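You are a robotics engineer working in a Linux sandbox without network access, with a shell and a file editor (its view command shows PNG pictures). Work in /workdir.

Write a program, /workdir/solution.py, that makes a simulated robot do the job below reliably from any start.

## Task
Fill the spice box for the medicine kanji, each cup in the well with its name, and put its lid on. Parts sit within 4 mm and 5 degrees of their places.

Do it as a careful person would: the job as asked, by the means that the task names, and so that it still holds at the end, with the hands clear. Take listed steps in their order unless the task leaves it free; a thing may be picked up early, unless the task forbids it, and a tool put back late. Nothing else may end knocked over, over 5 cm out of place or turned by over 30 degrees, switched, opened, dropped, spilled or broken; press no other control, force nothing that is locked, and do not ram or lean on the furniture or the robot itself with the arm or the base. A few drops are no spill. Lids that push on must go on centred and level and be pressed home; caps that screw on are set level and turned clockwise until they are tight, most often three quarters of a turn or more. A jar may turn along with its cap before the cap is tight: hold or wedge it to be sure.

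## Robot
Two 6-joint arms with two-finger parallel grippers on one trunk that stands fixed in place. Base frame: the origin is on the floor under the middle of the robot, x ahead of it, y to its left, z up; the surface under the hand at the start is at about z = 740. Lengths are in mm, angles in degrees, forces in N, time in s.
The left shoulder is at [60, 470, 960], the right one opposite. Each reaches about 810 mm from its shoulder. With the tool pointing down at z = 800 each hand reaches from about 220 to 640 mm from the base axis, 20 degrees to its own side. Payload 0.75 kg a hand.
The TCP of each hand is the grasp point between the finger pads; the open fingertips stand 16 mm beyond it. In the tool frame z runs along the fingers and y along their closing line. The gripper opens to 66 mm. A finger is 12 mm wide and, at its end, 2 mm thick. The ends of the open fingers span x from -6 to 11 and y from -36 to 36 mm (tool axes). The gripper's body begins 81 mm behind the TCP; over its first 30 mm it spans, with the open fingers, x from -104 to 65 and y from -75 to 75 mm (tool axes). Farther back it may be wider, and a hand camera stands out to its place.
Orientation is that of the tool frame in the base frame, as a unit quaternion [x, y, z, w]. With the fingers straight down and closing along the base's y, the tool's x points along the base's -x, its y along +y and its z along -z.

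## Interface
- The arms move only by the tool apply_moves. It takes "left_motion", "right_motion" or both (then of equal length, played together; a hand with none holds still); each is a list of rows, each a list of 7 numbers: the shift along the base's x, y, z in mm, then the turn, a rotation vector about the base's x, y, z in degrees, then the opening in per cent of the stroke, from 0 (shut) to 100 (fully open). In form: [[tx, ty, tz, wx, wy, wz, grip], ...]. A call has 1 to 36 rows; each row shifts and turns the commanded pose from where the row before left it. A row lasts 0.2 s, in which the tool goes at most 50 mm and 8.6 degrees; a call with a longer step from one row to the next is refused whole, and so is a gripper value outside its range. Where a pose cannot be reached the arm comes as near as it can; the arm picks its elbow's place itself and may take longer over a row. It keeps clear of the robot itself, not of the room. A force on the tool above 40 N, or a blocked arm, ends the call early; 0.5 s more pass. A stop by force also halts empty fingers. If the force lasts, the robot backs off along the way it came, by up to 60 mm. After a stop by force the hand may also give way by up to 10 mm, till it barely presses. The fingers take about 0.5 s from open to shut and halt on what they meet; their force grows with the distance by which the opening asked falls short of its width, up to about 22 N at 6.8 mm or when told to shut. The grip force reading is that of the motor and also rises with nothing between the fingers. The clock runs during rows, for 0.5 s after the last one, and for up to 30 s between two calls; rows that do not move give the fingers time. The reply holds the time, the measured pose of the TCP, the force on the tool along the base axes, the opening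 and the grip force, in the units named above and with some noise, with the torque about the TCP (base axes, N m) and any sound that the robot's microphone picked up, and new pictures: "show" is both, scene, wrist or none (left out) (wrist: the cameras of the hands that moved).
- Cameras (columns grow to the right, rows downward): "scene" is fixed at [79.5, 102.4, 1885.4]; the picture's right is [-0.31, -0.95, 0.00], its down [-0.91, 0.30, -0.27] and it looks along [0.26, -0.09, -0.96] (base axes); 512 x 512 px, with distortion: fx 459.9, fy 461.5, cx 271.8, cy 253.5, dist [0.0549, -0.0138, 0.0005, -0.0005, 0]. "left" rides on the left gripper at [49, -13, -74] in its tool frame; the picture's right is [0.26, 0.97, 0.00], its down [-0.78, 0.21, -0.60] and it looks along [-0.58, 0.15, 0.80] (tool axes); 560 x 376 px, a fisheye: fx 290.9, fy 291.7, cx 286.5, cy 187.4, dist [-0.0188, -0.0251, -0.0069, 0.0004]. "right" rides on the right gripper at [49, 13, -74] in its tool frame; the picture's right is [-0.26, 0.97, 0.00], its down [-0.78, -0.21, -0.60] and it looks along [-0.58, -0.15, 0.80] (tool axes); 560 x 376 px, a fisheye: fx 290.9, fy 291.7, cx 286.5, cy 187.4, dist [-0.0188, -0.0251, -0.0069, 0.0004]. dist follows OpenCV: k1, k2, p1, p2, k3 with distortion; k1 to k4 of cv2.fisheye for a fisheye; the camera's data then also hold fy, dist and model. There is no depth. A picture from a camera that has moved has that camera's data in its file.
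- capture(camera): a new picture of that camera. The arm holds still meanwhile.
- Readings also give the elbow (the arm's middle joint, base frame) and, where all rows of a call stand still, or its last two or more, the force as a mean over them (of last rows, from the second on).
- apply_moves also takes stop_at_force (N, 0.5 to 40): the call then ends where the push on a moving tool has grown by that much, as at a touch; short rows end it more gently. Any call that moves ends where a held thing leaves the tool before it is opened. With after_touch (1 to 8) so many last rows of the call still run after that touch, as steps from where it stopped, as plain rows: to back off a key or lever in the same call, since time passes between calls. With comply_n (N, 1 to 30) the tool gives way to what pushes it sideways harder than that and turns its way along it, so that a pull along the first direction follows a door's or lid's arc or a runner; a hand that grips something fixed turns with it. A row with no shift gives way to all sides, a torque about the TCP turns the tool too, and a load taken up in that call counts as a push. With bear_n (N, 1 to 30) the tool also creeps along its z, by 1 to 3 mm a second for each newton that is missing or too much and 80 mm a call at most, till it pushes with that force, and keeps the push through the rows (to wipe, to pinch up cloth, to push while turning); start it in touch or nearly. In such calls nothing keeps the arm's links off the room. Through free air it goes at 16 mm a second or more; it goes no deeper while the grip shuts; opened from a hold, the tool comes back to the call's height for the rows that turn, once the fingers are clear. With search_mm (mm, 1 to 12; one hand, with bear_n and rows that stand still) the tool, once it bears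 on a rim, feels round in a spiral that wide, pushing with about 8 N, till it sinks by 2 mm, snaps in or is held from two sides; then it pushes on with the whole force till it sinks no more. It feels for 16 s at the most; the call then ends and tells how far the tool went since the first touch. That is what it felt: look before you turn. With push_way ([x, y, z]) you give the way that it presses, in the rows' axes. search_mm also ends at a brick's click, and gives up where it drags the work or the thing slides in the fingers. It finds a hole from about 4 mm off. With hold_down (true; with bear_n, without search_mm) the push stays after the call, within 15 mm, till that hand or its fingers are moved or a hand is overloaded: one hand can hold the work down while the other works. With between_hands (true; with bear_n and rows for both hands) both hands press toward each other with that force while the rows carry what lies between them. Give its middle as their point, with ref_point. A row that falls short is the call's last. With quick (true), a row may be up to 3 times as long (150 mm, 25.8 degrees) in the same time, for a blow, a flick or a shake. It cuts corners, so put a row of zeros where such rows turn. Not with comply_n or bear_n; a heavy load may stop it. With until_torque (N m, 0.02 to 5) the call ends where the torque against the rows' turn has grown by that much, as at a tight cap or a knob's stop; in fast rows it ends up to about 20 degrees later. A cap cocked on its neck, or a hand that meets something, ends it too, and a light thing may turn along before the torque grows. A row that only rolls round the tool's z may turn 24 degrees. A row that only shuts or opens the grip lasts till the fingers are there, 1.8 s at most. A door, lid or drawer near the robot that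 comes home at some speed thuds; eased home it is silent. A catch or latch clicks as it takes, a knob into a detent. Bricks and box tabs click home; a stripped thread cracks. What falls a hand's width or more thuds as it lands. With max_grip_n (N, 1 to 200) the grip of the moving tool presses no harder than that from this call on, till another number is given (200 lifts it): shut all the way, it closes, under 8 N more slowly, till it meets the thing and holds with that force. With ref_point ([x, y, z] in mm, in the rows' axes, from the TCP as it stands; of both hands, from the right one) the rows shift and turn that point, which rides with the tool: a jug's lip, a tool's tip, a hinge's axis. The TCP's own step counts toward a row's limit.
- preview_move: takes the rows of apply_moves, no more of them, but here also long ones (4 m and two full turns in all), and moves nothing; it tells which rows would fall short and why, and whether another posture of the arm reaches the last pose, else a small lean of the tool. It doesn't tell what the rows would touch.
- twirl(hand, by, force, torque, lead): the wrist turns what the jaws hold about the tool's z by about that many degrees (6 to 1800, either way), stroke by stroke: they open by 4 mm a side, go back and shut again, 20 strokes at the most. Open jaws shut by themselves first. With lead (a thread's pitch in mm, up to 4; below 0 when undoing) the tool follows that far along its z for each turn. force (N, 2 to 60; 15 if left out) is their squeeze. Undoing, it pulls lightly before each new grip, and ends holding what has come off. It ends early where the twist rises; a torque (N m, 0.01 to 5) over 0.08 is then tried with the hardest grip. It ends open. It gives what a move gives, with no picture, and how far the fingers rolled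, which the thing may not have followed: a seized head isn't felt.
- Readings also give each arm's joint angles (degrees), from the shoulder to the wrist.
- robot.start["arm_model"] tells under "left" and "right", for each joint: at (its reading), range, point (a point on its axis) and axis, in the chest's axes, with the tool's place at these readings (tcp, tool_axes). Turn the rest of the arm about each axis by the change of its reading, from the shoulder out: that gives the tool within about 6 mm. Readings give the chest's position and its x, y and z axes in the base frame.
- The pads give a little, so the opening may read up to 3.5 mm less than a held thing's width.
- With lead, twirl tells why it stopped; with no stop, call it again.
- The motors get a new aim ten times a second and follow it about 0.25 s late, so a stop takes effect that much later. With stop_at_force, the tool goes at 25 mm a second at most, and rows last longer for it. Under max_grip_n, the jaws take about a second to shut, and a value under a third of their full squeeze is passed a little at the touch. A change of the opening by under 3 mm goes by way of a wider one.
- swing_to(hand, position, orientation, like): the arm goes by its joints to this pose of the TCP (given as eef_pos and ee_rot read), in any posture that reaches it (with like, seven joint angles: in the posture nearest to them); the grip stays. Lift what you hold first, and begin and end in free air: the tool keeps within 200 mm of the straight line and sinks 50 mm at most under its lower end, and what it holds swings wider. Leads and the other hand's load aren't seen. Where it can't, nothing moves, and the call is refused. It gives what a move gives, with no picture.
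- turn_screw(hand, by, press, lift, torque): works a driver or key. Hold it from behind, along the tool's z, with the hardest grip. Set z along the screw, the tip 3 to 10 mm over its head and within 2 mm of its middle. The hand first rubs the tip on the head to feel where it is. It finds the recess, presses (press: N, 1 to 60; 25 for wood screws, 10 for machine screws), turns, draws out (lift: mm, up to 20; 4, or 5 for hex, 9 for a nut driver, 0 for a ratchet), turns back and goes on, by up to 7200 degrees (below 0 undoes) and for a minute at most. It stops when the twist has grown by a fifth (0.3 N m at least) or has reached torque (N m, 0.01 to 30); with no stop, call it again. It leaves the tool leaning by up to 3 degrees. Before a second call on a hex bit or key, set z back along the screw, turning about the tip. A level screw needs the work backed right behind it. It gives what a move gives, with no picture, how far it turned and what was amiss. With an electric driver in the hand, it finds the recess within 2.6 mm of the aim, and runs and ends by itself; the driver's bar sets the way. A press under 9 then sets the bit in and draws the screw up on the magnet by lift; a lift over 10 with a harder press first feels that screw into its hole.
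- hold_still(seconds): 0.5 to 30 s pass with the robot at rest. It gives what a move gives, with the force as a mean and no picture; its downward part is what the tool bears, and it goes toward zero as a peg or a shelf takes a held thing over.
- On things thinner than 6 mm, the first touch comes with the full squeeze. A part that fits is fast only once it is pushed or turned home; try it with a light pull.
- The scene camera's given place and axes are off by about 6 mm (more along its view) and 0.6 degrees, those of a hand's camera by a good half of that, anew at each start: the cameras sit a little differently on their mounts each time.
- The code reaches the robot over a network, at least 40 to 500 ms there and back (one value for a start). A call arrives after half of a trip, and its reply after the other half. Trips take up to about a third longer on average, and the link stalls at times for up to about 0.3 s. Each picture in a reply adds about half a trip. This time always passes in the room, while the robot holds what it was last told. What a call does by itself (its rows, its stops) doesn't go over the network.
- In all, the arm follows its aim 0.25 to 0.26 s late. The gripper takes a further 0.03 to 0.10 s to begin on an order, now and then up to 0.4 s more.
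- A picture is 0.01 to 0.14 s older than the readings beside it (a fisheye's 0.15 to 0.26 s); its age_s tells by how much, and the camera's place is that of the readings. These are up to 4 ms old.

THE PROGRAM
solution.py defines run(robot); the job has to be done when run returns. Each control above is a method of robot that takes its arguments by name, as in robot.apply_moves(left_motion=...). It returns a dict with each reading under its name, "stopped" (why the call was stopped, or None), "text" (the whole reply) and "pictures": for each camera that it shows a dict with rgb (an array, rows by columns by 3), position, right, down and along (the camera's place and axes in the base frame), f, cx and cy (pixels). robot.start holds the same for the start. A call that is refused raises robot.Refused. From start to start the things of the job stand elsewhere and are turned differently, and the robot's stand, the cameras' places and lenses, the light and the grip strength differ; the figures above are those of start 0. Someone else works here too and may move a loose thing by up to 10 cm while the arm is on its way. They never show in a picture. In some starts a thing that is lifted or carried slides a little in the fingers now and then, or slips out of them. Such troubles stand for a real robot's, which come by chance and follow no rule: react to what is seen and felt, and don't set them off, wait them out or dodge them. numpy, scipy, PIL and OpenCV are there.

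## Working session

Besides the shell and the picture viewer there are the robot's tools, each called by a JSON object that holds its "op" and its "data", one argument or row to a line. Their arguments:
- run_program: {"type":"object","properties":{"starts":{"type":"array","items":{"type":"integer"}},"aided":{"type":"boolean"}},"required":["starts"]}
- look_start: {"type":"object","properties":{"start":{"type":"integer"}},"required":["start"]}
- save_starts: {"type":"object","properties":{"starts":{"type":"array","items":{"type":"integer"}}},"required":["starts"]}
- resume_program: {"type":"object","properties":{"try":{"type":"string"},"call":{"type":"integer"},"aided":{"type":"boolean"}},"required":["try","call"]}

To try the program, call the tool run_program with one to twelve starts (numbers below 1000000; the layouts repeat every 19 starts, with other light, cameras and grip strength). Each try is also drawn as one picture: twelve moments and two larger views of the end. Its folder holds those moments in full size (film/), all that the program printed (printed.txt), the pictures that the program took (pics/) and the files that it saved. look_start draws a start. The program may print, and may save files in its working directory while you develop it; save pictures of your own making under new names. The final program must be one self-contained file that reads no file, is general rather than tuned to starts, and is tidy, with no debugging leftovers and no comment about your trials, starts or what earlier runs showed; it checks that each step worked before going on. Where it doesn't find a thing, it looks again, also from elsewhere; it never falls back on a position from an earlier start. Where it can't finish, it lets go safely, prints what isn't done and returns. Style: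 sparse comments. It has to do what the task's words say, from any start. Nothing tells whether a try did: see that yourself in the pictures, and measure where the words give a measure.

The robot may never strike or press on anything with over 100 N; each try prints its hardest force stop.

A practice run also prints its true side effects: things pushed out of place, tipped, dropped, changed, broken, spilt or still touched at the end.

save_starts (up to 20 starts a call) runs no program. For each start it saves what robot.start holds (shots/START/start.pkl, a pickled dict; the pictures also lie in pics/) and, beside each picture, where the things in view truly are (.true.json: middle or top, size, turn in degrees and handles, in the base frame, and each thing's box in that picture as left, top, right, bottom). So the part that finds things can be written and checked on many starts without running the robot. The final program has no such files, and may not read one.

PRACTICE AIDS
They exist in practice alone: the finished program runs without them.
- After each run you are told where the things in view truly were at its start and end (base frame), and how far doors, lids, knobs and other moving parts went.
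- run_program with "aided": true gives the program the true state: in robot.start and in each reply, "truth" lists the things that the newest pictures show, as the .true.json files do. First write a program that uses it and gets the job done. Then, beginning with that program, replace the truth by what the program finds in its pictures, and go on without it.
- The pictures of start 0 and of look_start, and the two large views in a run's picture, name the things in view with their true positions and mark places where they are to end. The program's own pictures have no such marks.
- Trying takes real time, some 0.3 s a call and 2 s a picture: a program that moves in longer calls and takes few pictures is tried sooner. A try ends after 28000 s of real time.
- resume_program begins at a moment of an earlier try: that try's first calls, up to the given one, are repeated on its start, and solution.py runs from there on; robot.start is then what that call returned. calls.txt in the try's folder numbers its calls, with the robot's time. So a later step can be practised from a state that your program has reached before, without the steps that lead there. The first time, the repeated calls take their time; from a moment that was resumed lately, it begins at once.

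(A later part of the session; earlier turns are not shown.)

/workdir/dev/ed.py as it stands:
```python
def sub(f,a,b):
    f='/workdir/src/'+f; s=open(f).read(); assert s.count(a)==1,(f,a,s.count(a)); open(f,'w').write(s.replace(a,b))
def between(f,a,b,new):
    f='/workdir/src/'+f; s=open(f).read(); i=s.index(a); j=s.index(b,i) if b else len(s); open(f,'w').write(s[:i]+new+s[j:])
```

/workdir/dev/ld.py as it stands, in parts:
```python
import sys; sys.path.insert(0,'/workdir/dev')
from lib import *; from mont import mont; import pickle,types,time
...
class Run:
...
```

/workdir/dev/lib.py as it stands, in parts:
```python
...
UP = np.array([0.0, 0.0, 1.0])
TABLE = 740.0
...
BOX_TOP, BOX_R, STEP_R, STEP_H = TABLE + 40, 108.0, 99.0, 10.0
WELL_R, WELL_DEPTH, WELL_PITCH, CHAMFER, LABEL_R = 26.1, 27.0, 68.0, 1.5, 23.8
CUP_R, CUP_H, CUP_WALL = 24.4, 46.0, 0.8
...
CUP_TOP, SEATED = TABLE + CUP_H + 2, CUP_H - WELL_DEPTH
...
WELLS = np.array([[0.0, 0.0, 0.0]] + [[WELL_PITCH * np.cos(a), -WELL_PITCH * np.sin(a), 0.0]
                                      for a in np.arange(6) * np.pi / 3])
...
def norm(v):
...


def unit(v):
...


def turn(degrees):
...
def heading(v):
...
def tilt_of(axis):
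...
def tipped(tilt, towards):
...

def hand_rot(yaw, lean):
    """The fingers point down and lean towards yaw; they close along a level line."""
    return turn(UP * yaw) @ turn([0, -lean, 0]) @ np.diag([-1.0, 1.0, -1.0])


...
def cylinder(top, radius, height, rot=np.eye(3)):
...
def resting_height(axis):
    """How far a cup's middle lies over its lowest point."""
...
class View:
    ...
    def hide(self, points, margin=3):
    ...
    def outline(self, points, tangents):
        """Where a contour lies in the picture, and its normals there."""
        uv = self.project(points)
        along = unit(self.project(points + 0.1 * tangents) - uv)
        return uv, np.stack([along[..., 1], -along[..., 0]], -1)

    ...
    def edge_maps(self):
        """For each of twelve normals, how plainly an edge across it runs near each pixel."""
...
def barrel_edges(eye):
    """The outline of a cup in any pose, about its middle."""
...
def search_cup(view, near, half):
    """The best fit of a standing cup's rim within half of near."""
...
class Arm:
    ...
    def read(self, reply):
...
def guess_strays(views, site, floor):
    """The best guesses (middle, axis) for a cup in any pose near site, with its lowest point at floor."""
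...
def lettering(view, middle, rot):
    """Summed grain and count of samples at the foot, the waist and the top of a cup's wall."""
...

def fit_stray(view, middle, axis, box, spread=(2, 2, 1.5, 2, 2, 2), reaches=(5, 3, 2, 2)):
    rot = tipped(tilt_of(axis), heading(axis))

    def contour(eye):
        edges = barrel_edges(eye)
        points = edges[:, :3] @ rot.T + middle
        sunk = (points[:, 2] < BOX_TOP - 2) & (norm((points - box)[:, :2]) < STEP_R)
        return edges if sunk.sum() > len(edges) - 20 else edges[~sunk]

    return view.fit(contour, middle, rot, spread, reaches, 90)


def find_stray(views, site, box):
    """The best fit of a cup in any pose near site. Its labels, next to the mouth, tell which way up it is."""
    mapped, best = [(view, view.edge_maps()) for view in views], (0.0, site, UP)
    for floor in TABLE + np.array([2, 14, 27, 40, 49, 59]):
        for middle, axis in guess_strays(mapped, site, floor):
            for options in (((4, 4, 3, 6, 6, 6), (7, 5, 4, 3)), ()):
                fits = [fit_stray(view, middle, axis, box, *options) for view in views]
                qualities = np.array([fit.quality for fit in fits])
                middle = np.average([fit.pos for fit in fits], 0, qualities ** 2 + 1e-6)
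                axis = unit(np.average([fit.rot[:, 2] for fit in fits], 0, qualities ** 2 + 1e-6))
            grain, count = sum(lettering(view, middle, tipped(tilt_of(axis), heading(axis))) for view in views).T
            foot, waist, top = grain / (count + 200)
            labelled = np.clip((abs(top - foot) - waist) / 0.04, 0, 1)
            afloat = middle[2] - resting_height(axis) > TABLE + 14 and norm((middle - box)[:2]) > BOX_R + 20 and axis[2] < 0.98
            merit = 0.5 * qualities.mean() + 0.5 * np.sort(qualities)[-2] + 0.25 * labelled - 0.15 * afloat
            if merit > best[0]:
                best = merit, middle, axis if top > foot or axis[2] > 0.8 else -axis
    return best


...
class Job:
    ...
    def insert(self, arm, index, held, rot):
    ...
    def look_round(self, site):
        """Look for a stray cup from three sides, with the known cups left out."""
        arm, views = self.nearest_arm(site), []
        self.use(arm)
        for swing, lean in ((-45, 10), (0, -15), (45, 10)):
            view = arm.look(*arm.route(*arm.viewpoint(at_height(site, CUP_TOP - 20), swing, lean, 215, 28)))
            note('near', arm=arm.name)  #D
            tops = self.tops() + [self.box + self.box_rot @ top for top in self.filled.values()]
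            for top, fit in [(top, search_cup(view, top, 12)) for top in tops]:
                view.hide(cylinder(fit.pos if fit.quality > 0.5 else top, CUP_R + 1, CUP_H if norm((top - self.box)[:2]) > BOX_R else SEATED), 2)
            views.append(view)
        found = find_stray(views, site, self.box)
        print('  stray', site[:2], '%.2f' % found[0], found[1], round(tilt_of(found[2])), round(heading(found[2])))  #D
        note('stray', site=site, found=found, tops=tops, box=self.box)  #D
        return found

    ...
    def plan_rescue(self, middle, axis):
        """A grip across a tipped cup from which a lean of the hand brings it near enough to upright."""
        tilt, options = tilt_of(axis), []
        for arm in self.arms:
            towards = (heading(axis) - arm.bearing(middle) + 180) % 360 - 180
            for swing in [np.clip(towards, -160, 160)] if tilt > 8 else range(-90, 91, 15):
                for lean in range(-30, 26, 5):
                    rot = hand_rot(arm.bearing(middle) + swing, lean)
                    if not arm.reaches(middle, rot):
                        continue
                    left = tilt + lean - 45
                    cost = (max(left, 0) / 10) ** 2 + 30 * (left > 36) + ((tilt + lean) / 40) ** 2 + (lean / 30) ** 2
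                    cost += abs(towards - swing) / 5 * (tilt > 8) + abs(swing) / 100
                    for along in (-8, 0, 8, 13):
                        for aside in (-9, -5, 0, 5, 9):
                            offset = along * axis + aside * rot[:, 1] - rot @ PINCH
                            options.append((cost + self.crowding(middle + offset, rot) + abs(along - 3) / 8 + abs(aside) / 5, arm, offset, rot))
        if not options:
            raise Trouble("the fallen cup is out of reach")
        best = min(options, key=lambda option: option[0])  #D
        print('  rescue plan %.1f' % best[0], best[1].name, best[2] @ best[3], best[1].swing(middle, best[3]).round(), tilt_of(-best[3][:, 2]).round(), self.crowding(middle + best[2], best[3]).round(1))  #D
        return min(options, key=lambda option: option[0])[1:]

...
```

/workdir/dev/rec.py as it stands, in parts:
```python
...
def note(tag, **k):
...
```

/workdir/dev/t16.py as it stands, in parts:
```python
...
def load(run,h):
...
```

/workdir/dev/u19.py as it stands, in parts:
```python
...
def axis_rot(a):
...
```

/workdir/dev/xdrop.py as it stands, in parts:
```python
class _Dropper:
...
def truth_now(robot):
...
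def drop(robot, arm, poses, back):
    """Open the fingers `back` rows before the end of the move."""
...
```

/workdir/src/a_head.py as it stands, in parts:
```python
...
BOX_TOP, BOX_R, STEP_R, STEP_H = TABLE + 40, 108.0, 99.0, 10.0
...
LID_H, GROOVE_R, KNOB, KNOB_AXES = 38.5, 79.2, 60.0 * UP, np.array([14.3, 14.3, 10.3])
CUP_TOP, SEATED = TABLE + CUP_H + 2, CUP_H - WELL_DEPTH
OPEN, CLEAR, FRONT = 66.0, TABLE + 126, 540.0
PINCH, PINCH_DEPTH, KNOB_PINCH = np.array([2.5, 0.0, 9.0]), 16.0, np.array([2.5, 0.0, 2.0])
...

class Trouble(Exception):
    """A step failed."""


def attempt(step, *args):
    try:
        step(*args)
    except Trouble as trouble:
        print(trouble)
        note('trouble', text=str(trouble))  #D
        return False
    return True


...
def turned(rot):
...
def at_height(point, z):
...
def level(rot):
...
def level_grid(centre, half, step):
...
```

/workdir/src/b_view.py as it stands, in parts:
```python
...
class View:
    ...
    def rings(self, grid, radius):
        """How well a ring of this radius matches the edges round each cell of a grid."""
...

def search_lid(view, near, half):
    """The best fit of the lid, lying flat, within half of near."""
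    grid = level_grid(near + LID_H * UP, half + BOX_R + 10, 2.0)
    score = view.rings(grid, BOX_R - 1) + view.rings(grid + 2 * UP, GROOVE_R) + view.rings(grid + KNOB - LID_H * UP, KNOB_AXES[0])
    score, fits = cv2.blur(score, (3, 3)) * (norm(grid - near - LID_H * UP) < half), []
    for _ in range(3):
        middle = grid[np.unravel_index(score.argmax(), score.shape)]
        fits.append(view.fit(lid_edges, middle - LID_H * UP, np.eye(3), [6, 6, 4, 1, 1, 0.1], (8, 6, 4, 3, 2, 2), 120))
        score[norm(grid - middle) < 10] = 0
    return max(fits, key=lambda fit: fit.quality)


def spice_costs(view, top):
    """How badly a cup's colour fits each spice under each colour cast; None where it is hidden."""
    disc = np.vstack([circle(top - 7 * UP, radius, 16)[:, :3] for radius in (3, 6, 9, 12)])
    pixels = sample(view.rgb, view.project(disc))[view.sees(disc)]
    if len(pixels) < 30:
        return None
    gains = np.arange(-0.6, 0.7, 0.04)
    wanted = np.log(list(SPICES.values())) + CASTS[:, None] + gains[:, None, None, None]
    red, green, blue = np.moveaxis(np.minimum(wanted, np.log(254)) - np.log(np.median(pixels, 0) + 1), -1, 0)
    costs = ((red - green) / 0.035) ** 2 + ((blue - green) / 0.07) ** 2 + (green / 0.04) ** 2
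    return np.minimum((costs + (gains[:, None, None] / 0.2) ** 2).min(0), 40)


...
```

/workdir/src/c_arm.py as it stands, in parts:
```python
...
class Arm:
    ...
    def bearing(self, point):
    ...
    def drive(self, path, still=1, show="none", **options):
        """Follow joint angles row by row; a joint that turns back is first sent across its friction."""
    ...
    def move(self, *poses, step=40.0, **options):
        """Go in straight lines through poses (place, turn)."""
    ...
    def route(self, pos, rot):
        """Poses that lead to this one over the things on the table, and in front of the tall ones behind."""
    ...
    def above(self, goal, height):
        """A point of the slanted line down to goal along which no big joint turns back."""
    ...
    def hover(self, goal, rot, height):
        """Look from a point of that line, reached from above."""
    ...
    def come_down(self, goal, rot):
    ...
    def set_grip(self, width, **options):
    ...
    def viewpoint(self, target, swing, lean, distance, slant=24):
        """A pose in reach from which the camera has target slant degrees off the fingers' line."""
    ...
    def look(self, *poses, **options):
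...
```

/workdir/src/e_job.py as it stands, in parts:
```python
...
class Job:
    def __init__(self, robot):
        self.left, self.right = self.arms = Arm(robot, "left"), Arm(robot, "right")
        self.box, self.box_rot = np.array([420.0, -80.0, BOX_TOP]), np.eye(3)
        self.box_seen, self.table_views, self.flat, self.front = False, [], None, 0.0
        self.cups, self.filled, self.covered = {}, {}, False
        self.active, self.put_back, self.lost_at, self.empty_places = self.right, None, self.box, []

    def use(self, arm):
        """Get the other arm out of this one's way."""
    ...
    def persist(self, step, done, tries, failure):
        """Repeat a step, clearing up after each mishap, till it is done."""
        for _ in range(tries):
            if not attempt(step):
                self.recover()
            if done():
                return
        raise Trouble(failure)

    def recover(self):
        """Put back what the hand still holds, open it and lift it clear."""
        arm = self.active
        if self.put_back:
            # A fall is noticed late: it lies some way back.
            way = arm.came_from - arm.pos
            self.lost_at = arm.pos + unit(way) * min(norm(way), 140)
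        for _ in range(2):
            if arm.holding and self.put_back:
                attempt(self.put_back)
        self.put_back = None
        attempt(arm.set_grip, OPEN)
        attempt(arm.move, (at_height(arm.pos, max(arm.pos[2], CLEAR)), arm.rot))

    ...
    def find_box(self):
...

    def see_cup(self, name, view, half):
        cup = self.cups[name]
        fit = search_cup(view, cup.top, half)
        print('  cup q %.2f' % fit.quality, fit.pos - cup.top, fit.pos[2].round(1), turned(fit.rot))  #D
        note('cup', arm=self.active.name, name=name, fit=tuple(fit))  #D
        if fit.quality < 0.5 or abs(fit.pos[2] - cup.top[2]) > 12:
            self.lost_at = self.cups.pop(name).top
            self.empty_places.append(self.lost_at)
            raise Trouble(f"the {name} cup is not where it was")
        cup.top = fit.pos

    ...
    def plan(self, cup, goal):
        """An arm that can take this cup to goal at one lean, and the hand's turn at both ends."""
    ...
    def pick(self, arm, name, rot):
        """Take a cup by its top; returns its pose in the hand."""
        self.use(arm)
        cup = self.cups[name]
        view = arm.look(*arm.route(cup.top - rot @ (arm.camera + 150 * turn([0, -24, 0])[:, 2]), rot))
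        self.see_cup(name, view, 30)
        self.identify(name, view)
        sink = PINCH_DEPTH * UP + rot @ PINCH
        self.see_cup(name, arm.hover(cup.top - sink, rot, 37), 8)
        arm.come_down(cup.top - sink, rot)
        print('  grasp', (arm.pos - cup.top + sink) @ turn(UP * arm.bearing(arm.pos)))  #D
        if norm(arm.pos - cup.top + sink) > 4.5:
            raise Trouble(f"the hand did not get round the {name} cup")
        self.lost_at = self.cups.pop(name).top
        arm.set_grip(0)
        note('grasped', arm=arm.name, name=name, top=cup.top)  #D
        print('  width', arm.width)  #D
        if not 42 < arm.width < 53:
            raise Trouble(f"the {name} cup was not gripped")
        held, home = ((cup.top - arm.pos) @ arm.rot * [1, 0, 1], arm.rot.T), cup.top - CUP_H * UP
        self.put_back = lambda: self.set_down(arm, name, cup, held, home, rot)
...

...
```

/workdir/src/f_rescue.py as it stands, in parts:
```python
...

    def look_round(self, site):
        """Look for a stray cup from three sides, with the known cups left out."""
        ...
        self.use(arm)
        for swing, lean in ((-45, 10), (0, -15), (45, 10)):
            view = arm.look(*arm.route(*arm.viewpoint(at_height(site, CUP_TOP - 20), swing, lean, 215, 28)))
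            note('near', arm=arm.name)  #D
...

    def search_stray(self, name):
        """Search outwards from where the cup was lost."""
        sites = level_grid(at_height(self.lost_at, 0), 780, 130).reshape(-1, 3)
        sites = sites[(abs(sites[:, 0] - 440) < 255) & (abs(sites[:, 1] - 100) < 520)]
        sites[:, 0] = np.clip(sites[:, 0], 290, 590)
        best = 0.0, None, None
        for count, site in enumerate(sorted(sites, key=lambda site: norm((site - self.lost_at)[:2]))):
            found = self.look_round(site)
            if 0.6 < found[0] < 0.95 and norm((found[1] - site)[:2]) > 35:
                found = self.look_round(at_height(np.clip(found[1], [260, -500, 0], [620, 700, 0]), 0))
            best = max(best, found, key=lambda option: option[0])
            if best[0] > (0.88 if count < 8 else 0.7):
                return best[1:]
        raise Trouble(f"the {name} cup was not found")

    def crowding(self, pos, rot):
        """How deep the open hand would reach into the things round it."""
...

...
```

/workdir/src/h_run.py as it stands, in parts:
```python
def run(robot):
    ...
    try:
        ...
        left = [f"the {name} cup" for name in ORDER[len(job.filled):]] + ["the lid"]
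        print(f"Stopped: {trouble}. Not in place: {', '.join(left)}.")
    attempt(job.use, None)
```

```bash
cd /workdir; F='^cal\|^cups\|^box\|  cup q\|  close\|  grasp\|  width\|  held\|  box q\|  entry\|  depth\|  bottom\|  plan\|  seated\|  relay\|  set down'; for s in 14 16; do echo == $s; grep -v "$F" runs/014_start$s/out.txt | cut -c1-120 | head -75; done; echo == 15;  grep -v "$F" runs/014_start15/out.txt | cut -c1-120 | head -50
```

```text
== 14
turmeric
turmeric
DROP turmeric box ([463.0, 73.0, 769.0], 17, 165.0)
dropped
turmeric
turmeric
this is not the turmeric cup
turmeric
turmeric
the turmeric cup is not where it was
turmeric
  stray [473.7  67. ] 0.83 [473.4  74.5 771.1] 7 -102
  stray [590.  67.] 0.44 [653.  122.4 820.3] 64 -140
  stray [343.7  67. ] 0.52 [444.2  19.8 799.1] 66 180
  stray [473.7 -63. ] 0.79 [ 487.  -128.3  767.7] 2 61
  stray [ 487.  -128.3] 0.79 [554.6 -82.5 811.2] 130 178
  stray [473.7 197. ] 0.47 [576.4 174.9 785.5] 61 -2
  stray [590. -63.] 0.47 [513.1 -15.7 765.2] 0 169
  stray [590. 197.] 0.51 [643.2 152.2 797.3] 119 178
  stray [290.  67.] 0.56 [382.1 -32.7 786.8] 40 92
  stray [343.7 -63. ] 0.45 [371.    0.3 821.4] 131 -91
  rescue plan 0.6 left [-2.5  0.  -9. ] -15.0 0.0 0.0
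  stray q 0.63 [ 0.3 -1.5 -3.2] [-0. -0. -0.]
  stray grasp [-0.5  0.7 -1.7] [2.9, -1.0, 1.4]
  stray width 49.0
  stand up -5.4 [301.  45. 740.] 5.0 0.0 0.0 0.0
  stood [ 2.8 -1.6  2.2] [-4.0, 6.6, 9.7]
turmeric
ginger
DROP ginger tip ([496.0, 333.0, 768.0], 90, -131.0)
dropped
ginger
ginger
the ginger cup is not where it was
ginger
  stray [503.1 327.3] 1.01 [507.5 333.5 765. ] 89 139
  rescue plan 14.3 left [-2.5  0.  -9. ] 156.0 15.0 0.0
  stray q 0.82 [-0.8  0.8  2. ] [-0. -0.  0.]
  stray grasp [-4.1  1.4 -3.2] [-5.4, 1.0, 1.3]
  stray width 47.4
  stand up -3.7 [295.  51. 740.] 45.0 68.0 0.0 30.0
  stood [ 0.  -2.1 -2.4] [-1.2, 5.6, 3.5]
ginger
cress
DROP cress box ([415.0, 108.0, 772.0], 14, -135.0)
dropped
cress
cress
cress
cumin
DROP cumin tip ([381.0, 129.0, 767.0], 0, 109.0)
dropped
cumin
cumin
cumin
done

== 16
turmeric
turmeric
DROP turmeric cup ([490.0, 268.0, 767.0], 0, -71.0)
dropped
turmeric
turmeric
turmeric
ginger
DROP ginger tip ([202.0, 23.0, 764.0], 90, -163.0)
dropped
ginger
  stray [307.8 -41.9] 0.85 [204.1  28.  760.5] 90 -74
  stray [260.  28.] 0.93 [203.7  27.6 760.2] 90 -74
  rescue plan 5.8 left [-2.5 -0.  -9. ] -2.0 30.0 0.0
  stray q 0.56 [ 0.2 -2.6  1.4] [-0. -0.  0.]
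  stray grasp [-2.7  4.2 78.5] [-1.9, 8.4, 1.4]
the hand did not get round the fallen ginger cup
ginger
  stray [290.   27.6] 0.86 [203.6  27.7 758.4] 90 -75
  stray [260.   27.7] 0.92 [203.7  27.3 759.7] 90 -75
  rescue plan 5.7 left [-2.5 -0.  -9. ] -3.0 30.0 0.0
  stray q 0.55 [ 1.3 -3.  -2.8] [ 0.  0. -0.]
  stray grasp [-2.3  7.4 83.1] [-1.9, 8.5, 3.3]
the hand did not get round the fallen ginger cup
ginger
  stray [290.   27.3] 0.89 [203.7  27.5 758.6] 90 -75
  stray [260.   27.5] 0.93 [203.7  27.4 759.8] 89 -75
  rescue plan 5.5 left [-2.5  0.  -9. ] -3.0 30.0 0.0
  stray q 0.59 [ 0.4 -3.   1.7] [ 0.  0. -0.]
  stray grasp [-1.5  5.7 78.8] [-3.4, 8.0, 2.1]
the hand did not get round the fallen ginger cup
ginger
  stray [290.   27.4] 0.89 [203.6  27.3 759. ] 91 -75
  stray [260.   27.3] 0.91 [203.7  27.1 760.2] 89 -75
  rescue plan 5.6 left [-2.5 -0.  -9. ] -3.0 30.0 0.0
  stray q 0.59 [ 0.1 -2.5  1.2] [ 0.  0. -0.]
  stray grasp [ 0.9  5.5 78.5] [-2.3, 6.8, 2.5]
the hand did not get round the fallen ginger cup
ginger
  stray [290.   27.1] 0.91 [203.5  27.3 758.9] 90 -75
  stray [260.   27.3] 0.91 [203.5  27.6 759.6] 90 -76
  rescue plan 5.7 left [-2.5  0.  -9. ] -4.0 30.0 0.0
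  stray q 0.57 [ 0.4 -3.2  2. ] [0. 0. 0.]
  stray grasp [-0.1  5.9 78.4] [-2.0, 7.1, 0.8]
the hand did not get round the fallen ginger cup
ginger
  stray [290.   27.6] 0.89 [203.5  27.6 758.5] 90 -76
  stray [260.   27.6] 0.88 [203.3  27.3 759.6] 89 -75
  stray [333.5  27.6] 0.35 [429.8  82.  773.3] 66 90
  stray [ 290.  -102.4] 0.77 [ 350.  -133.1  765.5] 97 -163
  stray [ 350.  -133.1] 0.46 [448.  -73.5 835.6] 140 179
  stray [290.  157.6] 0.41 [284.7 190.1 766.4] 92 -179
  stray [ 333.5 -102.4] 0.72 [ 354.6 -140.7  779.5] 98 -149
  stray [ 354.6 -140.7] 0.60 [ 358.7 -123.6  797.6] 60 -88
  stray [333.5 157.6] 0.29 [390.1  64.  775.2] 41 -89
  stray [463.5  27.6] 0.46 [367.2  -0.  773.9] 67 -55
  stray [ 290.  -232.4] 0.70 [ 389.  -185.1  770.2] 110 -115
  stray [ 389.  -185.1] 0.69 [ 474.3 -122.7  822.9] 137 179
  stray [290.  287.6] 0.40 [281.8 305.9 778.7] 91 180
  rescue plan 5.6 left [-2.5 -0.  -9. ] -3.0 30.0 0.0
  stray q 0.56 [ 0.4 -3.   1.6] [0. 0. 0.]
  stray grasp [ 1.1  5.4 78.4] [-2.4, 9.4, 2.6]
the hand did not get round the fallen ginger cup
ginger
  stray [290.   27.3] 0.88 [203.4  27.6 758. ] 89 -76
  stray [260.   27.6] 0.95 [203.5  27.4 759.2] 90 -76
  rescue plan 5.7 left [-2.5  0.  -9. ] -4.0 30.0 0.0
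  stray q 0.60 [ 0.5 -3.1  2.2] [0. 0. 0.]
  stray grasp [-2.2  7.  78.6] [-2.5, 8.3, 2.9]
the hand did not get round the fallen ginger cup
ginger
  stray [290.   27.4] 0.90 [203.6  27.4 759. ] 90 -76
  stray [260.   27.4] 0.95 [203.4  27.1 758.9] 90 -75
  rescue plan 5.7 left [-2.5 -0.  -9. ] -3.0 30.0 0.0
  stray q 0.60 [ 1.6 -3.  -2.2] [ 0.  0. -0.]
== 15
turmeric
turmeric
DROP turmeric tip ([500.0, 384.0, 763.0], 0, -61.0)
dropped
turmeric
turmeric
turmeric
ginger
DROP ginger cup ([365.0, 69.0, 767.0], 0, -86.0)
dropped
ginger
ginger
cress
DROP cress box ([140.0, -105.0, 69.0], 89, 39.0)
dropped
cress
  stray [371.1 -74. ] 0.57 [ 353.8 -151.5  764.7] 1 111
  stray [290. -74.] 0.41 [ 341.  -145.9  787.9] 47 153
  stray [ 371.1 -204. ] 0.57 [ 390.9 -202.9  766.2] 2 -110
  stray [371.1  56. ] 0.50 [385.7  18.7 832.8] 70 -88
  stray [501.1 -74. ] 0.57 [439.6 -76.1 766.8] 2 -53
  stray [ 290. -204.] 0.48 [ 334.5 -157.8  797.7] 44 -89
  stray [290.  56.] 0.63 [389.6  -1.5 777.4] 66 -92
  stray [389.6  -1.5] 0.53 [392.5 -44.4 784.9] 119 101
  stray [ 501.1 -204. ] 0.35 [ 461.  -195.7  768.3] 14 129
  stray [501.1  56. ] 0.43 [421.4  -0.5 773.3] 65 -90
  stray [590. -74.] 0.39 [ 491.9 -130.9  784.4] 115 -64
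  stray [ 590. -204.] 0.56 [ 618.3 -167.2  820.2] 116 -176
  stray [590.  56.] 0.35 [651.3  30.4 778. ] 134 -66
  stray [ 371.1 -334. ] 0.37 [ 386.  -254.   813.3] 137 -86
  stray [371.1 186. ] 0.40 [472.  110.4 834. ] 42 6
  stray [ 290. -334.] 0.38 [ 228.8 -433.6  766.1] 91 -179
  stray [290. 186.] 0.66 [331.5 250.  767.4] 92 -180
  stray [331.5 250. ] 0.58 [334.2 255.2 778.9] 87 -179
  stray [ 501.1 -334. ] 0.42 [ 526.2 -403.9  772.4] 44 3
  stray [501.1 186. ] 0.41 [596.7 166.3 775.1] 59 0
  stray [ 590. -334.] 0.32 [ 650.6 -314.   774.6] 114 -176
  stray [590. 186.] 0.36 [576.5  86.1 800.5] 103 -176
  stray [371.1 316. ] 0.33 [330.1 256.6 774.4] 110 -180
  stray [290. 316.] 0.37 [329.3 268.9 782.9] 20 132
  stray [501.1 316. ] 0.42 [540.8 265.8 766.5] 101 90
  stray [590. 316.] 0.34 [539.2 261.5 767.3] 90 89
  stray [371.1 446. ] 0.49 [281.3 420.1 785.7] 62 89
  stray [290. 446.] 0.39 [193.  511.  765.8] 83 180
  stray [501.1 446. ] 0.32 [530.9 420.8 786.3] 61 90
  stray [590. 446.] 0.33 [558.5 426.1 773.9] 64 86
  stray [371.1 576. ] 0.38 [430.9 488.1 766.2] 90 -90
  stray [290. 576.] 0.29 [360.3 485.9 805. ] 92 -90
  stray [501.1 576. ] 0.37 [584.5 496.8 777.9] 89 90
  stray [590. 576.] 0.37 [611.5 542.3 786.6] 47 -90
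```

```bash
cd /workdir; grep -n -A22 "DROP turmeric" runs/014_start14/out.txt | cut -c1-330; grep -A12 "DROP ginger" runs/014_start14/out.txt | cut -c1-300; grep -A12 "DROP cress" runs/014_start14/out.txt | cut -c1-120;  grep -B3 -A8 "rescue plan" runs/014_start15/out.txt | cut -c1-130 | head -30; du -sh runs/014_*
```

```text
25:DROP turmeric box ([463.0, 73.0, 769.0], 17, 165.0)
26-dropped
27-turmeric
28-cups {'turmeric': ([474.0, 66.0], 0.57), 'ginger': ([358.0, 145.0], 0.71), 'cress': ([320.0, 416.0], 0.82), 'cumin': ([360.0, 314.0], 0.84), 'cardamom': ([631.0, 244.0], 0.71), 'fenugreek': ([518.0, 129.0], 0.76), 'pepper': ([646.0, 390.0], 0.87), 'chilli': ([444.0, 228.0], 0.96), 'mustard': ([358.0, 227.0], 0.71)} 9
29-turmeric
30-  plan left 27
31-  cup q 0.52 [-0.5  5.3 -1.2] 786.8 [ 0.2  0.1 -0. ]
32-  close 77.8 [ 1.9 11. ]
33-this is not the turmeric cup
34-turmeric
35-cups {'turmeric': ([474.0, 67.0], 0.57), 'ginger': ([357.0, 145.0], 0.74), 'cress': ([320.0, 416.0], 0.82), 'cumin': ([360.0, 314.0], 0.84), 'cardamom': ([631.0, 244.0], 0.75), 'fenugreek': ([517.0, 129.0], 0.73), 'pepper': ([646.0, 390.0], 0.87), 'chilli': ([444.0, 228.0], 0.96), 'mustard': ([359.0, 228.0], 0.74)} 9
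36-turmeric
37-  plan left 27
38-  cup q 0.50 [-0.3  4.7 -1.3] 786.7 [ 0.1  0.1 -0. ]
39-the turmeric cup is not where it was
40-turmeric
41-cups {'ginger': ([356.0, 144.0], 0.73), 'cress': ([320.0, 416.0], 0.8), 'cumin': ([360.0, 314.0], 0.83), 'cardamom': ([630.0, 242.0], 0.73), 'fenugreek': ([516.0, 129.0], 0.73), 'pepper': ([646.0, 390.0], 0.85), 'chilli': ([443.0, 228.0], 0.94), 'mustard': ([359.0, 228.0], 0.65)} 8
42-cups {'ginger': ([356.0, 144.0], 0.71), 'cress': ([320.0, 416.0], 0.8), 'cumin': ([360.0, 314.0], 0.83), 'cardamom': ([631.0, 240.0], 0.75), 'fenugreek': ([517.0, 129.0], 0.72), 'pepper': ([646.0, 390.0], 0.85), 'chilli': ([443.0, 228.0], 0.93), 'mustard': ([359.0, 228.0], 0.66)} 8
43-  stray [473.7  67. ] 0.83 [473.4  74.5 771.1] 7 -102
44-  stray [590.  67.] 0.44 [653.  122.4 820.3] 64 -140
45-  stray [343.7  67. ] 0.52 [444.2  19.8 799.1] 66 180
46-  stray [473.7 -63. ] 0.79 [ 487.  -128.3  767.7] 2 61
47-  stray [ 487.  -128.3] 0.79 [554.6 -82.5 811.2] 130 178
DROP ginger tip ([496.0, 333.0, 768.0], 90, -131.0)
dropped
ginger
cups {'ginger': ([503.0, 327.0], 0.42), 'cress': ([320.0, 416.0], 0.81), 'cumin': ([360.0, 314.0], 0.79), 'cardamom': ([631.0, 244.0], 0.72), 'fenugreek': ([517.0, 129.0], 0.72), 'pepper': ([646.0, 390.0], 0.84), 'chilli': ([442.0, 228.0], 0.95), 'mustard': ([358.0, 228.0], 0.66)} 8
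ginger
  plan left 24
  cup q 0.44 [-12.3  26.5  -1.5] 786.5 [ 0.1  0.1 -0. ]
the ginger cup is not where it was
ginger
cups {'cress': ([320.0, 416.0], 0.82), 'cumin': ([360.0, 314.0], 0.82), 'cardamom': ([630.0, 242.0], 0.77), 'fenugreek': ([517.0, 129.0], 0.73), 'pepper': ([646.0, 390.0], 0.86), 'chilli': ([442.0, 228.0], 0.95), 'mustard': ([358.0, 227.0], 0.71)} 7
cups {'cress': ([320.0, 416.0], 0.82), 'cumin': ([360.0, 314.0], 0.82), 'cardamom': ([631.0, 240.0], 0.78), 'fenugreek': ([517.0, 129.0], 0.72), 'pepper': ([646.0, 390.0], 0.86), 'chilli': ([442.0, 228.0], 0.95), 'mustard': ([358.0, 228.0], 0.7)} 7
  stray [503.1 327.3] 1.01 [507.5 333.5 765. ] 89 139
  rescue plan 14.3 left [-2.5  0.  -9. ] 156.0 15.0 0.0
DROP cress box ([415.0, 108.0, 772.0], 14, -135.0)
dropped
cress
cups {'cress': ([426.0, 111.0], 0.81), 'cumin': ([360.0, 314.0], 0.83), 'cardamom': ([631.0, 244.0], 0.71), 'fenugreek':
cress
  relay [334.  30. 740.]
  plan left 12
  cup q 0.70 [ 1.2  2.5 -0.1] 787.9 [-0.3  0.1  0. ]
  close 3.9 [ 3.9 27.5]
  cup q 0.58 [-0.9  1.2  0.6] 788.6 [-0.1 -0.1  0. ]
  grasp [-1.   0.7 -0.3]
  width 49.1
  held searched
  stray [388.5  -1.9] 0.41 [487.2  -7.2 767.5] 82 -90
  stray [ 501.1 -204. ] 0.31 [ 478.3 -168.3  821.8] 33 90
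  stray [501.1  56. ] 0.42 [416.5  -0.  774.6] 65 -90
  rescue plan 44.6 right [  4.3  -8.9 -20.1] 30.0 30.0 39.8
  stray q 0.59 [0.1 1.3 0. ] [ 0. -0. -0.]
  stray grasp [1.4 0.6 4.7] [5.6, 2.3, 7.8]
the right hand is empty
cress
cups {'cumin': ([366.0, 233.0], 0.67), 'cardamom': ([565.0, 378.0], 0.9), 'fenugreek': ([545.0, 128.0], 0.7), 'pepper': ([402.0, 3
cups {'cumin': ([366.0, 233.0], 0.66), 'cardamom': ([565.0, 378.0], 0.9), 'fenugreek': ([545.0, 128.0], 0.68), 'pepper': ([402.0, 
  stray [ 463.9 -192.5] 0.45 [ 372.5 -172.1  829.8] 38 -93
  stray [ 590.  -192.5] 0.63 [ 646.1 -250.9  772.8] 116 -177
129M	runs/014_start14
817M	runs/014_start15
189M	runs/014_start16
```

```bash
cd /workdir; python3 - <<'E'
import re,glob,numpy as np
a=[];b=[]
for f in glob.glob('runs/01[234]_*/out.txt'):
    L=open(f).read().split('\n')
    for i,l in enumerate(L):
        if l.startswith('  cup q'):
            (a if L[i-1].startswith('  plan') else b).append(float(l.split()[2]))
print(np.sort(a)[:16],len(a)); print(np.sort(b)[:12],len(b))
E
python3 - <<'E'
import sys; sys.path.insert(0,'/workdir/dev')
from ed import *
between('d_world.py','def fit_stray(','def find_stray(','''def fit_stray(view, middle, axis, box, spread=(2, 2, 1.5, 2, 2, 2), reaches=(5, 3, 2, 2)):
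    rot = along(axis)

    def contour(eye):
        edges = barrel_edges(eye)
        points = edges[:, :3] @ rot.T + middle
        sunk = (points[:, 2] < BOX_TOP - 2) & (norm((points - box)[:, :2]) < STEP_R)
        return edges if sunk.sum() > len(edges) - 20 else edges[~sunk]

    return view.fit(contour, middle, rot, spread, reaches, 90)


def could_lie(middle, axis, box, box_rot):
    """Whether a cup in this pose keeps out of the box's wood, and has something under it."""
    core = (cylinder(middle + 17 * axis, CUP_R - 6, 34, along(axis)) - box) @ box_rot
    hollow = (norm((core[:, None] - WELLS)[..., :2]).min(1) < WELL_R) & (core[:, 2] > -WELL_DEPTH)
    inside = (norm(core[:, :2]) < STEP_R + 3) & (core[:, 2] < 0) & ~hollow
    afloat = middle[2] - resting_height(axis) > TABLE + 16 and norm((middle - box)[:2]) > BOX_R + 20 and axis[2] < 0.98
    return not inside.any() and not afloat


''')
between('d_world.py','def find_stray(',None,'''def find_stray(views, site, box, box_rot):
    """The best fit of a cup in any pose near site. Its labels, next to the mouth, tell which way up it is."""
    mapped, best = [(view, view.edge_maps()) for view in views], (0.0, site, UP)
    for floor in TABLE + np.array([2, 14, 27, 40, 49, 59]):
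        for middle, axis in guess_strays(mapped, site, floor):
            for options in (((4, 4, 3, 6, 6, 6), (7, 5, 4, 3)), ()):
                fits = [fit_stray(view, middle, axis, box, *options) for view in views]
                qualities = np.array([fit.quality for fit in fits])
                middle = np.average([fit.pos for fit in fits], 0, qualities ** 2 + 1e-6)
                axis = unit(np.average([fit.rot[:, 2] for fit in fits], 0, qualities ** 2 + 1e-6))
            grain, count = sum(lettering(view, middle, along(axis)) for view in views).T
            foot, waist, top = grain / (count + 200)
            labelled = np.clip((abs(top - foot) - waist) / 0.04, 0, 1)
            merit = 0.5 * qualities.mean() + 0.5 * np.sort(qualities)[-2] + 0.25 * labelled
            merit -= 0.3 * (not could_lie(middle, axis, box, box_rot))
            if merit > best[0]:
                best = merit, middle, axis if top > foot or axis[2] > 0.8 else -axis
                note('merit', q=qualities, l=(foot, waist, top))  #D
    return best
''')
sub('a_head.py','''def hand_rot(''','''def along(axis):
    return tipped(tilt_of(axis), heading(axis))


def hand_rot(''')
sub('f_rescue.py','find_stray(views, site, self.box)','find_stray(views, site, self.box, self.box_rot)')
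sub('f_rescue.py','''                    for along in (-8, 0, 8, 13):
                        for aside in (-9, -5, 0, 5, 9):
                            offset = along * axis''','''                    for ahead in (-8, 0, 8, 13):
                        for aside in (-9, -5, 0, 5, 9):
                            offset = ahead * axis''')
sub('f_rescue.py','abs(along - 3)','abs(ahead - 3)')
E
sed -i 's/            along = unit(self.project/            XX/' src/b_view.py; grep -n "along" src/b_view.py | head; bash dev/mk.sh
cat > dev/u22.py <<'E'
from ld import *
import lib
last={}
lib.note=lambda t,**k: last.update(k)
def strays(d):
    R=Run(d); nr=[]; box=None
    for i,t,k in R.notes:
        if t=='calibrated': rot=turn(UP*k['yaw'])
        if t=='box' and k['fit'][2]>0.5: rot=k['fit'][1]
        if t=='near': nr.append((i,k['arm']))
        if t=='stray':
            views=[]
            for j,h in nr[-3:]:
                view=R.view(j,h)
                for top, fit in [(top, search_cup(view, top, 12)) for top in k['tops']]:
                    view.hide(cylinder(fit.pos if fit.quality > 0.5 else top, CUP_R + 1, CUP_H if norm((top - k['box'])[:2]) > BOX_R else SEATED), 2)
                views.append(view)
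            yield k,views,rot
if __name__=='__main__':
  for d,n in (('runs/014_start14',99),('runs/014_start16',17)):
    for c,(k,views,rot) in enumerate(strays(d)):
        if c>n: break
        if k['found'][0]<0.55 or (d[-1]=='6' and 1<c<10): continue
        m,p,a=lib.find_stray(views,k['site'],k['box'],rot)
        print(d[-7:],'%.2f -> %.2f'%(k['found'][0],m),p.round(),round(tilt_of(a)),round(heading(a)),last['q'],np.array(last['l'])*100)
E
python3 dev/u22.py
```

```text
[0.43 0.44 0.5  0.52 0.7  0.73 0.74 0.78 0.78 0.8  0.8  0.8  0.81 0.81
 0.82 0.82] 113
[0.12 0.18 0.58 0.75 0.75 0.76 0.76 0.79 0.81 0.81 0.81 0.82] 157
18:        self.rot = turn(turned(np.array([picture["right"], picture["down"], picture["along"]]).T))
56:        along = unit(self.project(points + 0.1 * tangents) - uv)
57:        return uv, np.stack([along[..., 1], -along[..., 0]], -1)
60:        """The best edge within reach along each normal, with a weight."""
start14 0.83 -> 0.83 [473.  74. 771.] 7 -102 [0.68 0.6  0.38] [0.69 0.64 5.38]
start14 0.79 -> 0.49 [ 487. -128.  768.] 2 61 [0.21 0.71 0.71] [1.33 0.35 4.26]
start14 0.79 -> 0.79 [555. -82. 811.] 130 178 [0.25 0.64 0.66] [6.64 2.27 0.95]
start14 0.56 -> 0.46 [357.  72. 767.] 87 -91 [0.17 0.55 0.51] [0.58 0.48 0.54]
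start14 1.01 -> 1.01 [507. 334. 765.] 89 139 [0.84 0.72 0.75] [ 0.6   0.65 10.86]
start16 0.85 -> 0.85 [204.  28. 761.] 90 -74 [0.7  0.67 0.22] [15.77  0.88  1.09]
start16 0.93 -> 0.93 [204.  28. 760.] 90 -74 [0.48 0.84 0.69] [12.55  1.41  1.15]
start16 0.89 -> 0.89 [204.  28. 758.] 90 -76 [0.68 0.84 0.29] [19.8   1.    1.04]
start16 0.88 -> 0.88 [203.  27. 760.] 89 -75 [0.41 0.84 0.63] [12.36  1.4   1.08]
start16 0.77 -> 0.51 [ 348. -149.  820.] 70 176 [0.36 0.3  0.38] [ 6.28  3.19 12.08]
start16 0.72 -> 0.44 [ 354. -120.  805.] 89 13 [0.48 0.44 0.38] [4.22 4.52 6.3 ]
start16 0.60 -> 0.47 [ 404. -181.  814.] 92 -108 [0.3  0.28 0.35] [10.63  3.05  4.89]
```

```bash
cd /workdir; rm -rf runs/014_start15/pics runs/00[2-8]_*/pics; python3 - <<'E'
import sys,re; sys.path.insert(0,'/workdir/dev')
from ed import *
for f in ('a_head.py','d_world.py'):
    s=open('src/'+f).read(); s=re.sub(r'\balong\(axis\)','axis_rot(axis)',s); open('src/'+f,'w').write(s)
sub('a_head.py','''class Trouble(Exception):
    """A step failed."""
''','''class Trouble(Exception):
    """A step failed."""


class GiveUp(Exception):
    """The job cannot be finished."""
''')
sub('e_job.py','raise Trouble(failure)','raise GiveUp(failure)')
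sub('h_run.py','''    except Trouble as trouble:
        left''','''    except GiveUp as reason:
        left''')
sub('h_run.py','Stopped: {trouble}','Stopped: {reason}')
sub('e_job.py','def see_cup(self, name, view, half):','def see_cup(self, name, view, half, least):')
sub('e_job.py','if fit.quality < 0.5 or abs(fit.pos[2] - cup.top[2]) > 12:','if fit.quality < least or abs(fit.pos[2] - cup.top[2]) > 12:')
sub('e_job.py','self.see_cup(name, view, 30)','self.see_cup(name, view, 30, 0.6)')
sub('e_job.py','rot, 37), 8)','rot, 37), 8, 0.5)')
sub('f_rescue.py','def look_round(self, site):','def look_round(self, site, spread, distance):')
sub('f_rescue.py','''((-45, 10), (0, -15), (45, 10)):
            view = arm.look(*arm.route(*arm.viewpoint(at_height(site, CUP_TOP - 20), swing, lean, 215, 28)))''','''((-spread, 10), (0, -15), (spread, 10)):
            view = arm.look(*arm.route(*arm.viewpoint(site, swing, lean, distance, 28)))''')
between('f_rescue.py','    def search_stray(','    def crowding(','''    def search_stray(self, name):
        """Search outwards from where the cup was lost; a doubtful find is looked at again."""
        sites = level_grid(at_height(self.lost_at, CUP_TOP - 20), 780, 130).reshape(-1, 3)
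        sites = sites[(abs(sites[:, 0] - 440) < 215) & (abs(sites[:, 1] - 100) < 520)]
        sites[:, 0] = np.clip(sites[:, 0], 290, 590)
        for site in sorted(sites, key=lambda site: norm((site - self.lost_at)[:2])):
            merit, middle, axis = self.look_round(site, 45, 215)
            if 0.6 < merit < 0.95:
                first = middle
                merit, middle, axis = self.look_round(np.clip(first, [260, -500, 0], [620, 700, 900]), 60, 195)
                merit += 0.25 * (norm(middle - first) < 12)
            if merit >= 0.95:
                return middle, axis
        raise GiveUp(f"the {name} cup was not found")

''')
between('b_view.py','def search_lid(','def spice_costs(','''def search_lid(view, guesses):
    """The best fit of the lid near one of some guesses (place, turn, how far off, how many degrees off)."""
    peaks = []
    for near, rot, half, slack in guesses:
        plane = level_grid(np.zeros(3), half + BOX_R + 10, 2.0)
        score = sum(view.rings((plane + height * UP) @ rot.T + near, radius)
                    for height, radius in ((LID_H, BOX_R - 1), (LID_H + 2, GROOVE_R), (KNOB[2], KNOB_AXES[0])))
        score = cv2.blur(score, (3, 3)) * (norm(plane) < half)
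        for _ in range(3):
            middle = plane[np.unravel_index(score.argmax(), score.shape)]
            peaks.append((score.max(), rot @ middle + near, rot, [6, 6, 3 + slack, slack, slack, 0.1]))
            score[norm(plane - middle) < 10] = 0
    peaks.sort(key=lambda peak: -peak[0])
    return max([view.fit(lid_edges, *peak[1:], (10, 8, 6, 4, 3, 2, 2), 150) for peak in peaks[:8]], key=lambda fit: fit.quality)


''')
sub('e_job.py','''        self.cups, self.filled, self.covered = {}, {}, False
''','''        self.cups, self.filled = {}, {}
        self.lid_home, self.covered = None, False
''')
sub('e_job.py','''        if self.put_back:
            # A fall''','''        if self.put_back:
            # A fall''')
E
cat > src/g_lid.py <<'E'

    # The lid

    def see_lid(self, view, guesses):
        fit = search_lid(view, guesses)
        print('  lid q %.2f' % fit.quality, fit.pos, fit.pos - self.box, turned(fit.rot))  #D
        note('lid', arm='right', fit=tuple(fit))  #D
        return fit if fit.quality > 0.6 else None

    def lid_guesses(self, spot, half):
        """The lid lies on the table or, once it has been moved, maybe on the box or leaning against it."""
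        guesses = [(at_height(spot, TABLE), np.eye(3), half, 1)]
        if self.lid_home is not None:
            guesses += [(self.box + rise * UP, np.eye(3), 100, 4) for rise in (-STEP_H, 10)]
            guesses += [(self.box + turn(UP * way) @ [160, 0, -14], tipped(14, way), 55, 5) for way in range(0, 360, 30)]
        return guesses

    def find_lid(self):
        arm = self.right
        self.use(arm)
        spots = [arm.shoulder + turn(UP * bearing) @ [400, 0, 0] for bearing in (12, -15, 35)]
        if self.lid_home is not None:
            spots = [self.lost_at, self.box] + spots + [self.box + [-60, 130, 0]]
        for spot in spots:
            view = arm.look(*arm.route(*arm.viewpoint(at_height(spot, BOX_TOP), 0, -10, 310, 28)))
            lid = self.see_lid(view, self.lid_guesses(spot, 230))
            if lid:
                view = arm.look(*arm.route(*arm.viewpoint(lid.pos + KNOB, 0, 5, 200)))
                lid = self.see_lid(view, self.lid_guesses(lid.pos, 110))
            if lid:
                return lid
        raise Trouble("the lid was not found")

    def take_lid(self, lid, flat):
        """Take the lid by its knob and lift it level. Returns where it hangs in the hand."""
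        arm = self.right
        self.lost_at = lid.pos
        pos, tilt = (at_height(lid.pos, TABLE), np.eye(3)) if flat else lid[:2]
        rot = tilt @ hand_rot(arm.bearing(pos), 5)
        offset = tilt @ KNOB - rot @ KNOB_PINCH
        arm.move(*arm.route(arm.above(pos + offset, 90), rot), still=0)
        lid = self.see_lid(arm.hover(pos + offset, rot, 55), [(pos, tilt, 20, 1 if flat else 2)])
        if not lid:
            raise Trouble("the lid is not where it was")
        pos = at_height(lid.pos, np.clip(lid.pos[2], TABLE - 2, TABLE + 3)) if flat else lid.pos + lid.rot @ KNOB - tilt @ KNOB + UP
        arm.come_down(pos + offset, rot)
        print('  lid grasp', arm.pos - pos - offset)  #D
        arm.set_grip(0)
        print('  lid width', arm.width, arm.pos - pos - offset)  #D
        if not 22 < arm.width < 32 or norm(arm.pos - pos - offset) > 7:
            raise Trouble("the lid's knob was not gripped")
        held = ((at_height(pos, TABLE) if flat else pos) - arm.pos) @ arm.rot * [1, 0, 1]
        self.put_back = lambda: self.lay_lid_down(held)
        return held

    def carry_lid(self, place, held):
        """Bring the lid's rim to just over place. Returns the hand's pose with the rim there."""
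        arm, rot = self.right, hand_rot(self.right.bearing(place), 5)
        goal, height = place - rot @ held, BOX_TOP + 54 - (rot @ held)[2]
        lifted = at_height(arm.pos, max(height, arm.pos[2] + 30))
        arm.move((lifted, arm.rot), (lifted, hand_rot(arm.bearing(lifted), 5)), (arm.above(goal, height - goal[2]), rot),
                 (arm.above(goal, 40), rot), step=25)
        arm.come_down(goal + 3 * UP, rot)
        print('  lid entry', arm.pos - goal)  #D
        return goal, rot

    def leave_lid(self):
        arm = self.right
        arm.set_grip(OPEN)
        self.put_back, self.lost_at = None, arm.pos
        arm.move((arm.pos + 50 * UP, arm.rot), step=15)

    def lay_lid_down(self, held):
        goal, rot = self.carry_lid(self.lid_home, held)
        self.right.move((goal - 8 * UP, rot), step=4)
        self.leave_lid()

    def press_lid_on(self, held):
        arm = self.right
        goal, rot = self.carry_lid(self.box, held)
        arm.move((goal - (STEP_H + 6) * UP, rot), step=4)
        print('  lid down', arm.pos - goal, arm.reply['right_contact_force'])  #D
        arm.drive([], still=6, bear_n=10, push_way=[0, 0, -1])
        print('  lid pressed', arm.pos - goal, arm.reply['right_contact_force'])  #D
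        if -0.6 * STEP_H < arm.pos[2] - goal[2] < STEP_H:
            arm.drive([], still=6, bear_n=10, push_way=[0, 0, -1], search_mm=7)
            print('  lid searched', arm.pos - goal, arm.reply['right_contact_force'], arm.reply['text'][-200:])  #D
        if arm.pos[2] - goal[2] > STEP_H:
            raise Trouble("the lid does not go down on the box")
        self.leave_lid()

    def lid_sits(self):
        """Whether the lid is centred, level and down on the box, as seen from two sides."""
        arm, fits = self.right, []
        for swing in (-40, 40):
            view = arm.look(*arm.route(*arm.viewpoint(self.box + 20 * UP, swing, 15, 230)))
            fits.append(self.see_lid(view, [(self.box - STEP_H * UP, np.eye(3), 20, 3)]))
        if not all(fits):
            return False
        off = np.mean([fit.pos for fit in fits], 0) - (self.box - STEP_H * UP)
        print('  lid sits', off, tilt_of(fits[0].rot[:, 2] + fits[1].rot[:, 2]).round(1))  #D
        return norm(off[:2]) < 6 and off[2] < 2.5 and tilt_of(fits[0].rot[:, 2] + fits[1].rot[:, 2]) < 1.7

    def cover(self):
        lid = self.find_lid()
        if lid.pos[2] > TABLE + 10:
            return self.lay_lid_down(self.take_lid(lid, False))
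        if self.lid_home is None:
            self.lid_home = at_height(lid.pos, TABLE)
        self.find_box()
        self.press_lid_on(self.take_lid(lid, True))
        self.covered = self.lid_sits()
E
cat > dev/resume.py <<'E'
# usage: resume.py rundir  -> writes dev/xstate.py and prints the call to resume from
import sys,pickle,base64,numpy as np
log,notes=pickle.load(open(sys.argv[1]+'/log.pkl','rb'))
i=[i for i,t,k in notes if t=='seated'][-1]
box=[k for j,t,k in notes if t=='box' and j<=i][-1]
st=dict(start={k:v for k,v in log[0][2].items() if k not in('pictures','truth')},cal={k['arm']:k for j,t,k in notes if t=='calibrated'},box=box,arm=box['arm'])
open('/workdir/dev/xstate.py','w').write('''
import pickle as _p, base64 as _b, types as _t
_ST=_p.loads(_b.b64decode(%r))
def resumed(robot):
    now=robot.start; robot.start=dict(_ST['start'],**{k:v for k,v in now.items() if k!='arm_model'}); job=Job(robot)
    for a in job.arms:
        k=_ST['cal'][a.name]; a.offsets,a.mount_shift,a.mount_rot=k['offsets'],k['mount_shift'],k['mount_rot']; note('calibrated',**k)
    job.box,job.box_rot=_ST['box']['fit'][:2]; job.filled=_ST['box']['filled']; job.box_seen=True
    return job
'''%base64.b64encode(pickle.dumps(st)).decode())
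print('call',i,'t',log[i][2]['t'])
E
python3 dev/resume.py runs/012_start0; grep -n "" runs/012_start0/calls.txt | sed -n '1,2p;195,215p' | cut -c1-100
cat > dev/x7.py <<'E'
def run(robot):
    np.set_printoptions(precision=1, suppress=True, linewidth=200)
    robot = _Dropper(robot); job = resumed(robot); arm = job.right
    press = job.press_lid_on; sits = job.lid_sits; plan = list(PLAN)
    def say(tag):
        T = truth_now(robot); t, b = T.get('spice box lid'), T.get('spice box')
        print(tag, t and (t['centre'], t['tilt']), b and b['centre']); note('truth', lid=t, box=b)
    def odd_press(held):
        if not plan: return press(held)
        kind, v = plan.pop(0); print('PLAN', kind, v)
        if kind == 'drop':
            rot = hand_rot(arm.bearing(job.box), 5); goal = job.box - rot @ held + 54 * UP
            way = unit(at_height(goal - arm.pos, 0)); end = goal - way * v
            drop(robot, arm, [(at_height(arm.pos, goal[2]), arm.rot), (end, rot)], 2)
            robot.hold_still(seconds=1); say('DROP'); raise Trouble('dropped')
        box = job.box
        if kind == 'off':
            job.box = box + np.r_[v, 0]
            try: press(held)
            finally: job.box = box
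        if kind == 'raw':
            goal, rot = job.carry_lid(box + np.r_[v, 0], held); arm.move((goal - 12 * UP, rot), step=4); print('  raw', arm.pos - goal); job.leave_lid()
    def odd_sits():
        say('TRUE'); ok = sits(); print('SITS', ok); return ok and not plan
    job.press_lid_on, job.lid_sits = odd_press, odd_sits
    job.persist(job.cover, lambda: job.covered, 2 * len(PLAN) + 4, 'lid')
    print('done\n')
PLAN = [('off', [0, 0]), ('raw', [4, 0]), ('off', [0, -5]), ('drop', 150), ('drop', 40), ('raw', [-3, 8]), ('off', [-40, 50]), ('off', [0, 0])]
E
bash dev/mk.sh dev/xdrop.py dev/xstate.py dev/x7.py
```

```text
call 239 t 425.6
1:1 2.2 s apply_moves
2:2 4.6 s apply_moves
195:195 355.3 s apply_moves
196:196 356.4 s apply_moves
197:197 357.6 s apply_moves
198:198 358.6 s apply_moves
199:199 359.8 s apply_moves
200:200 362.6 s apply_moves
201:201 364.6 s apply_moves
202:202 365.8 s apply_moves
203:203 366.8 s apply_moves
204:204 367.8 s apply_moves
205:205 369.2 s apply_moves
206:206 370.6 s apply_moves
207:207 371.6 s apply_moves
208:208 373.0 s apply_moves
209:209 374.7 s apply_moves
210:210 376.7 s apply_moves
211:211 378.7 s apply_moves
212:212 380.4 s apply_moves
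213:213 381.6 s apply_moves
214:214 382.8 s apply_moves
215:215 383.8 s apply_moves
```

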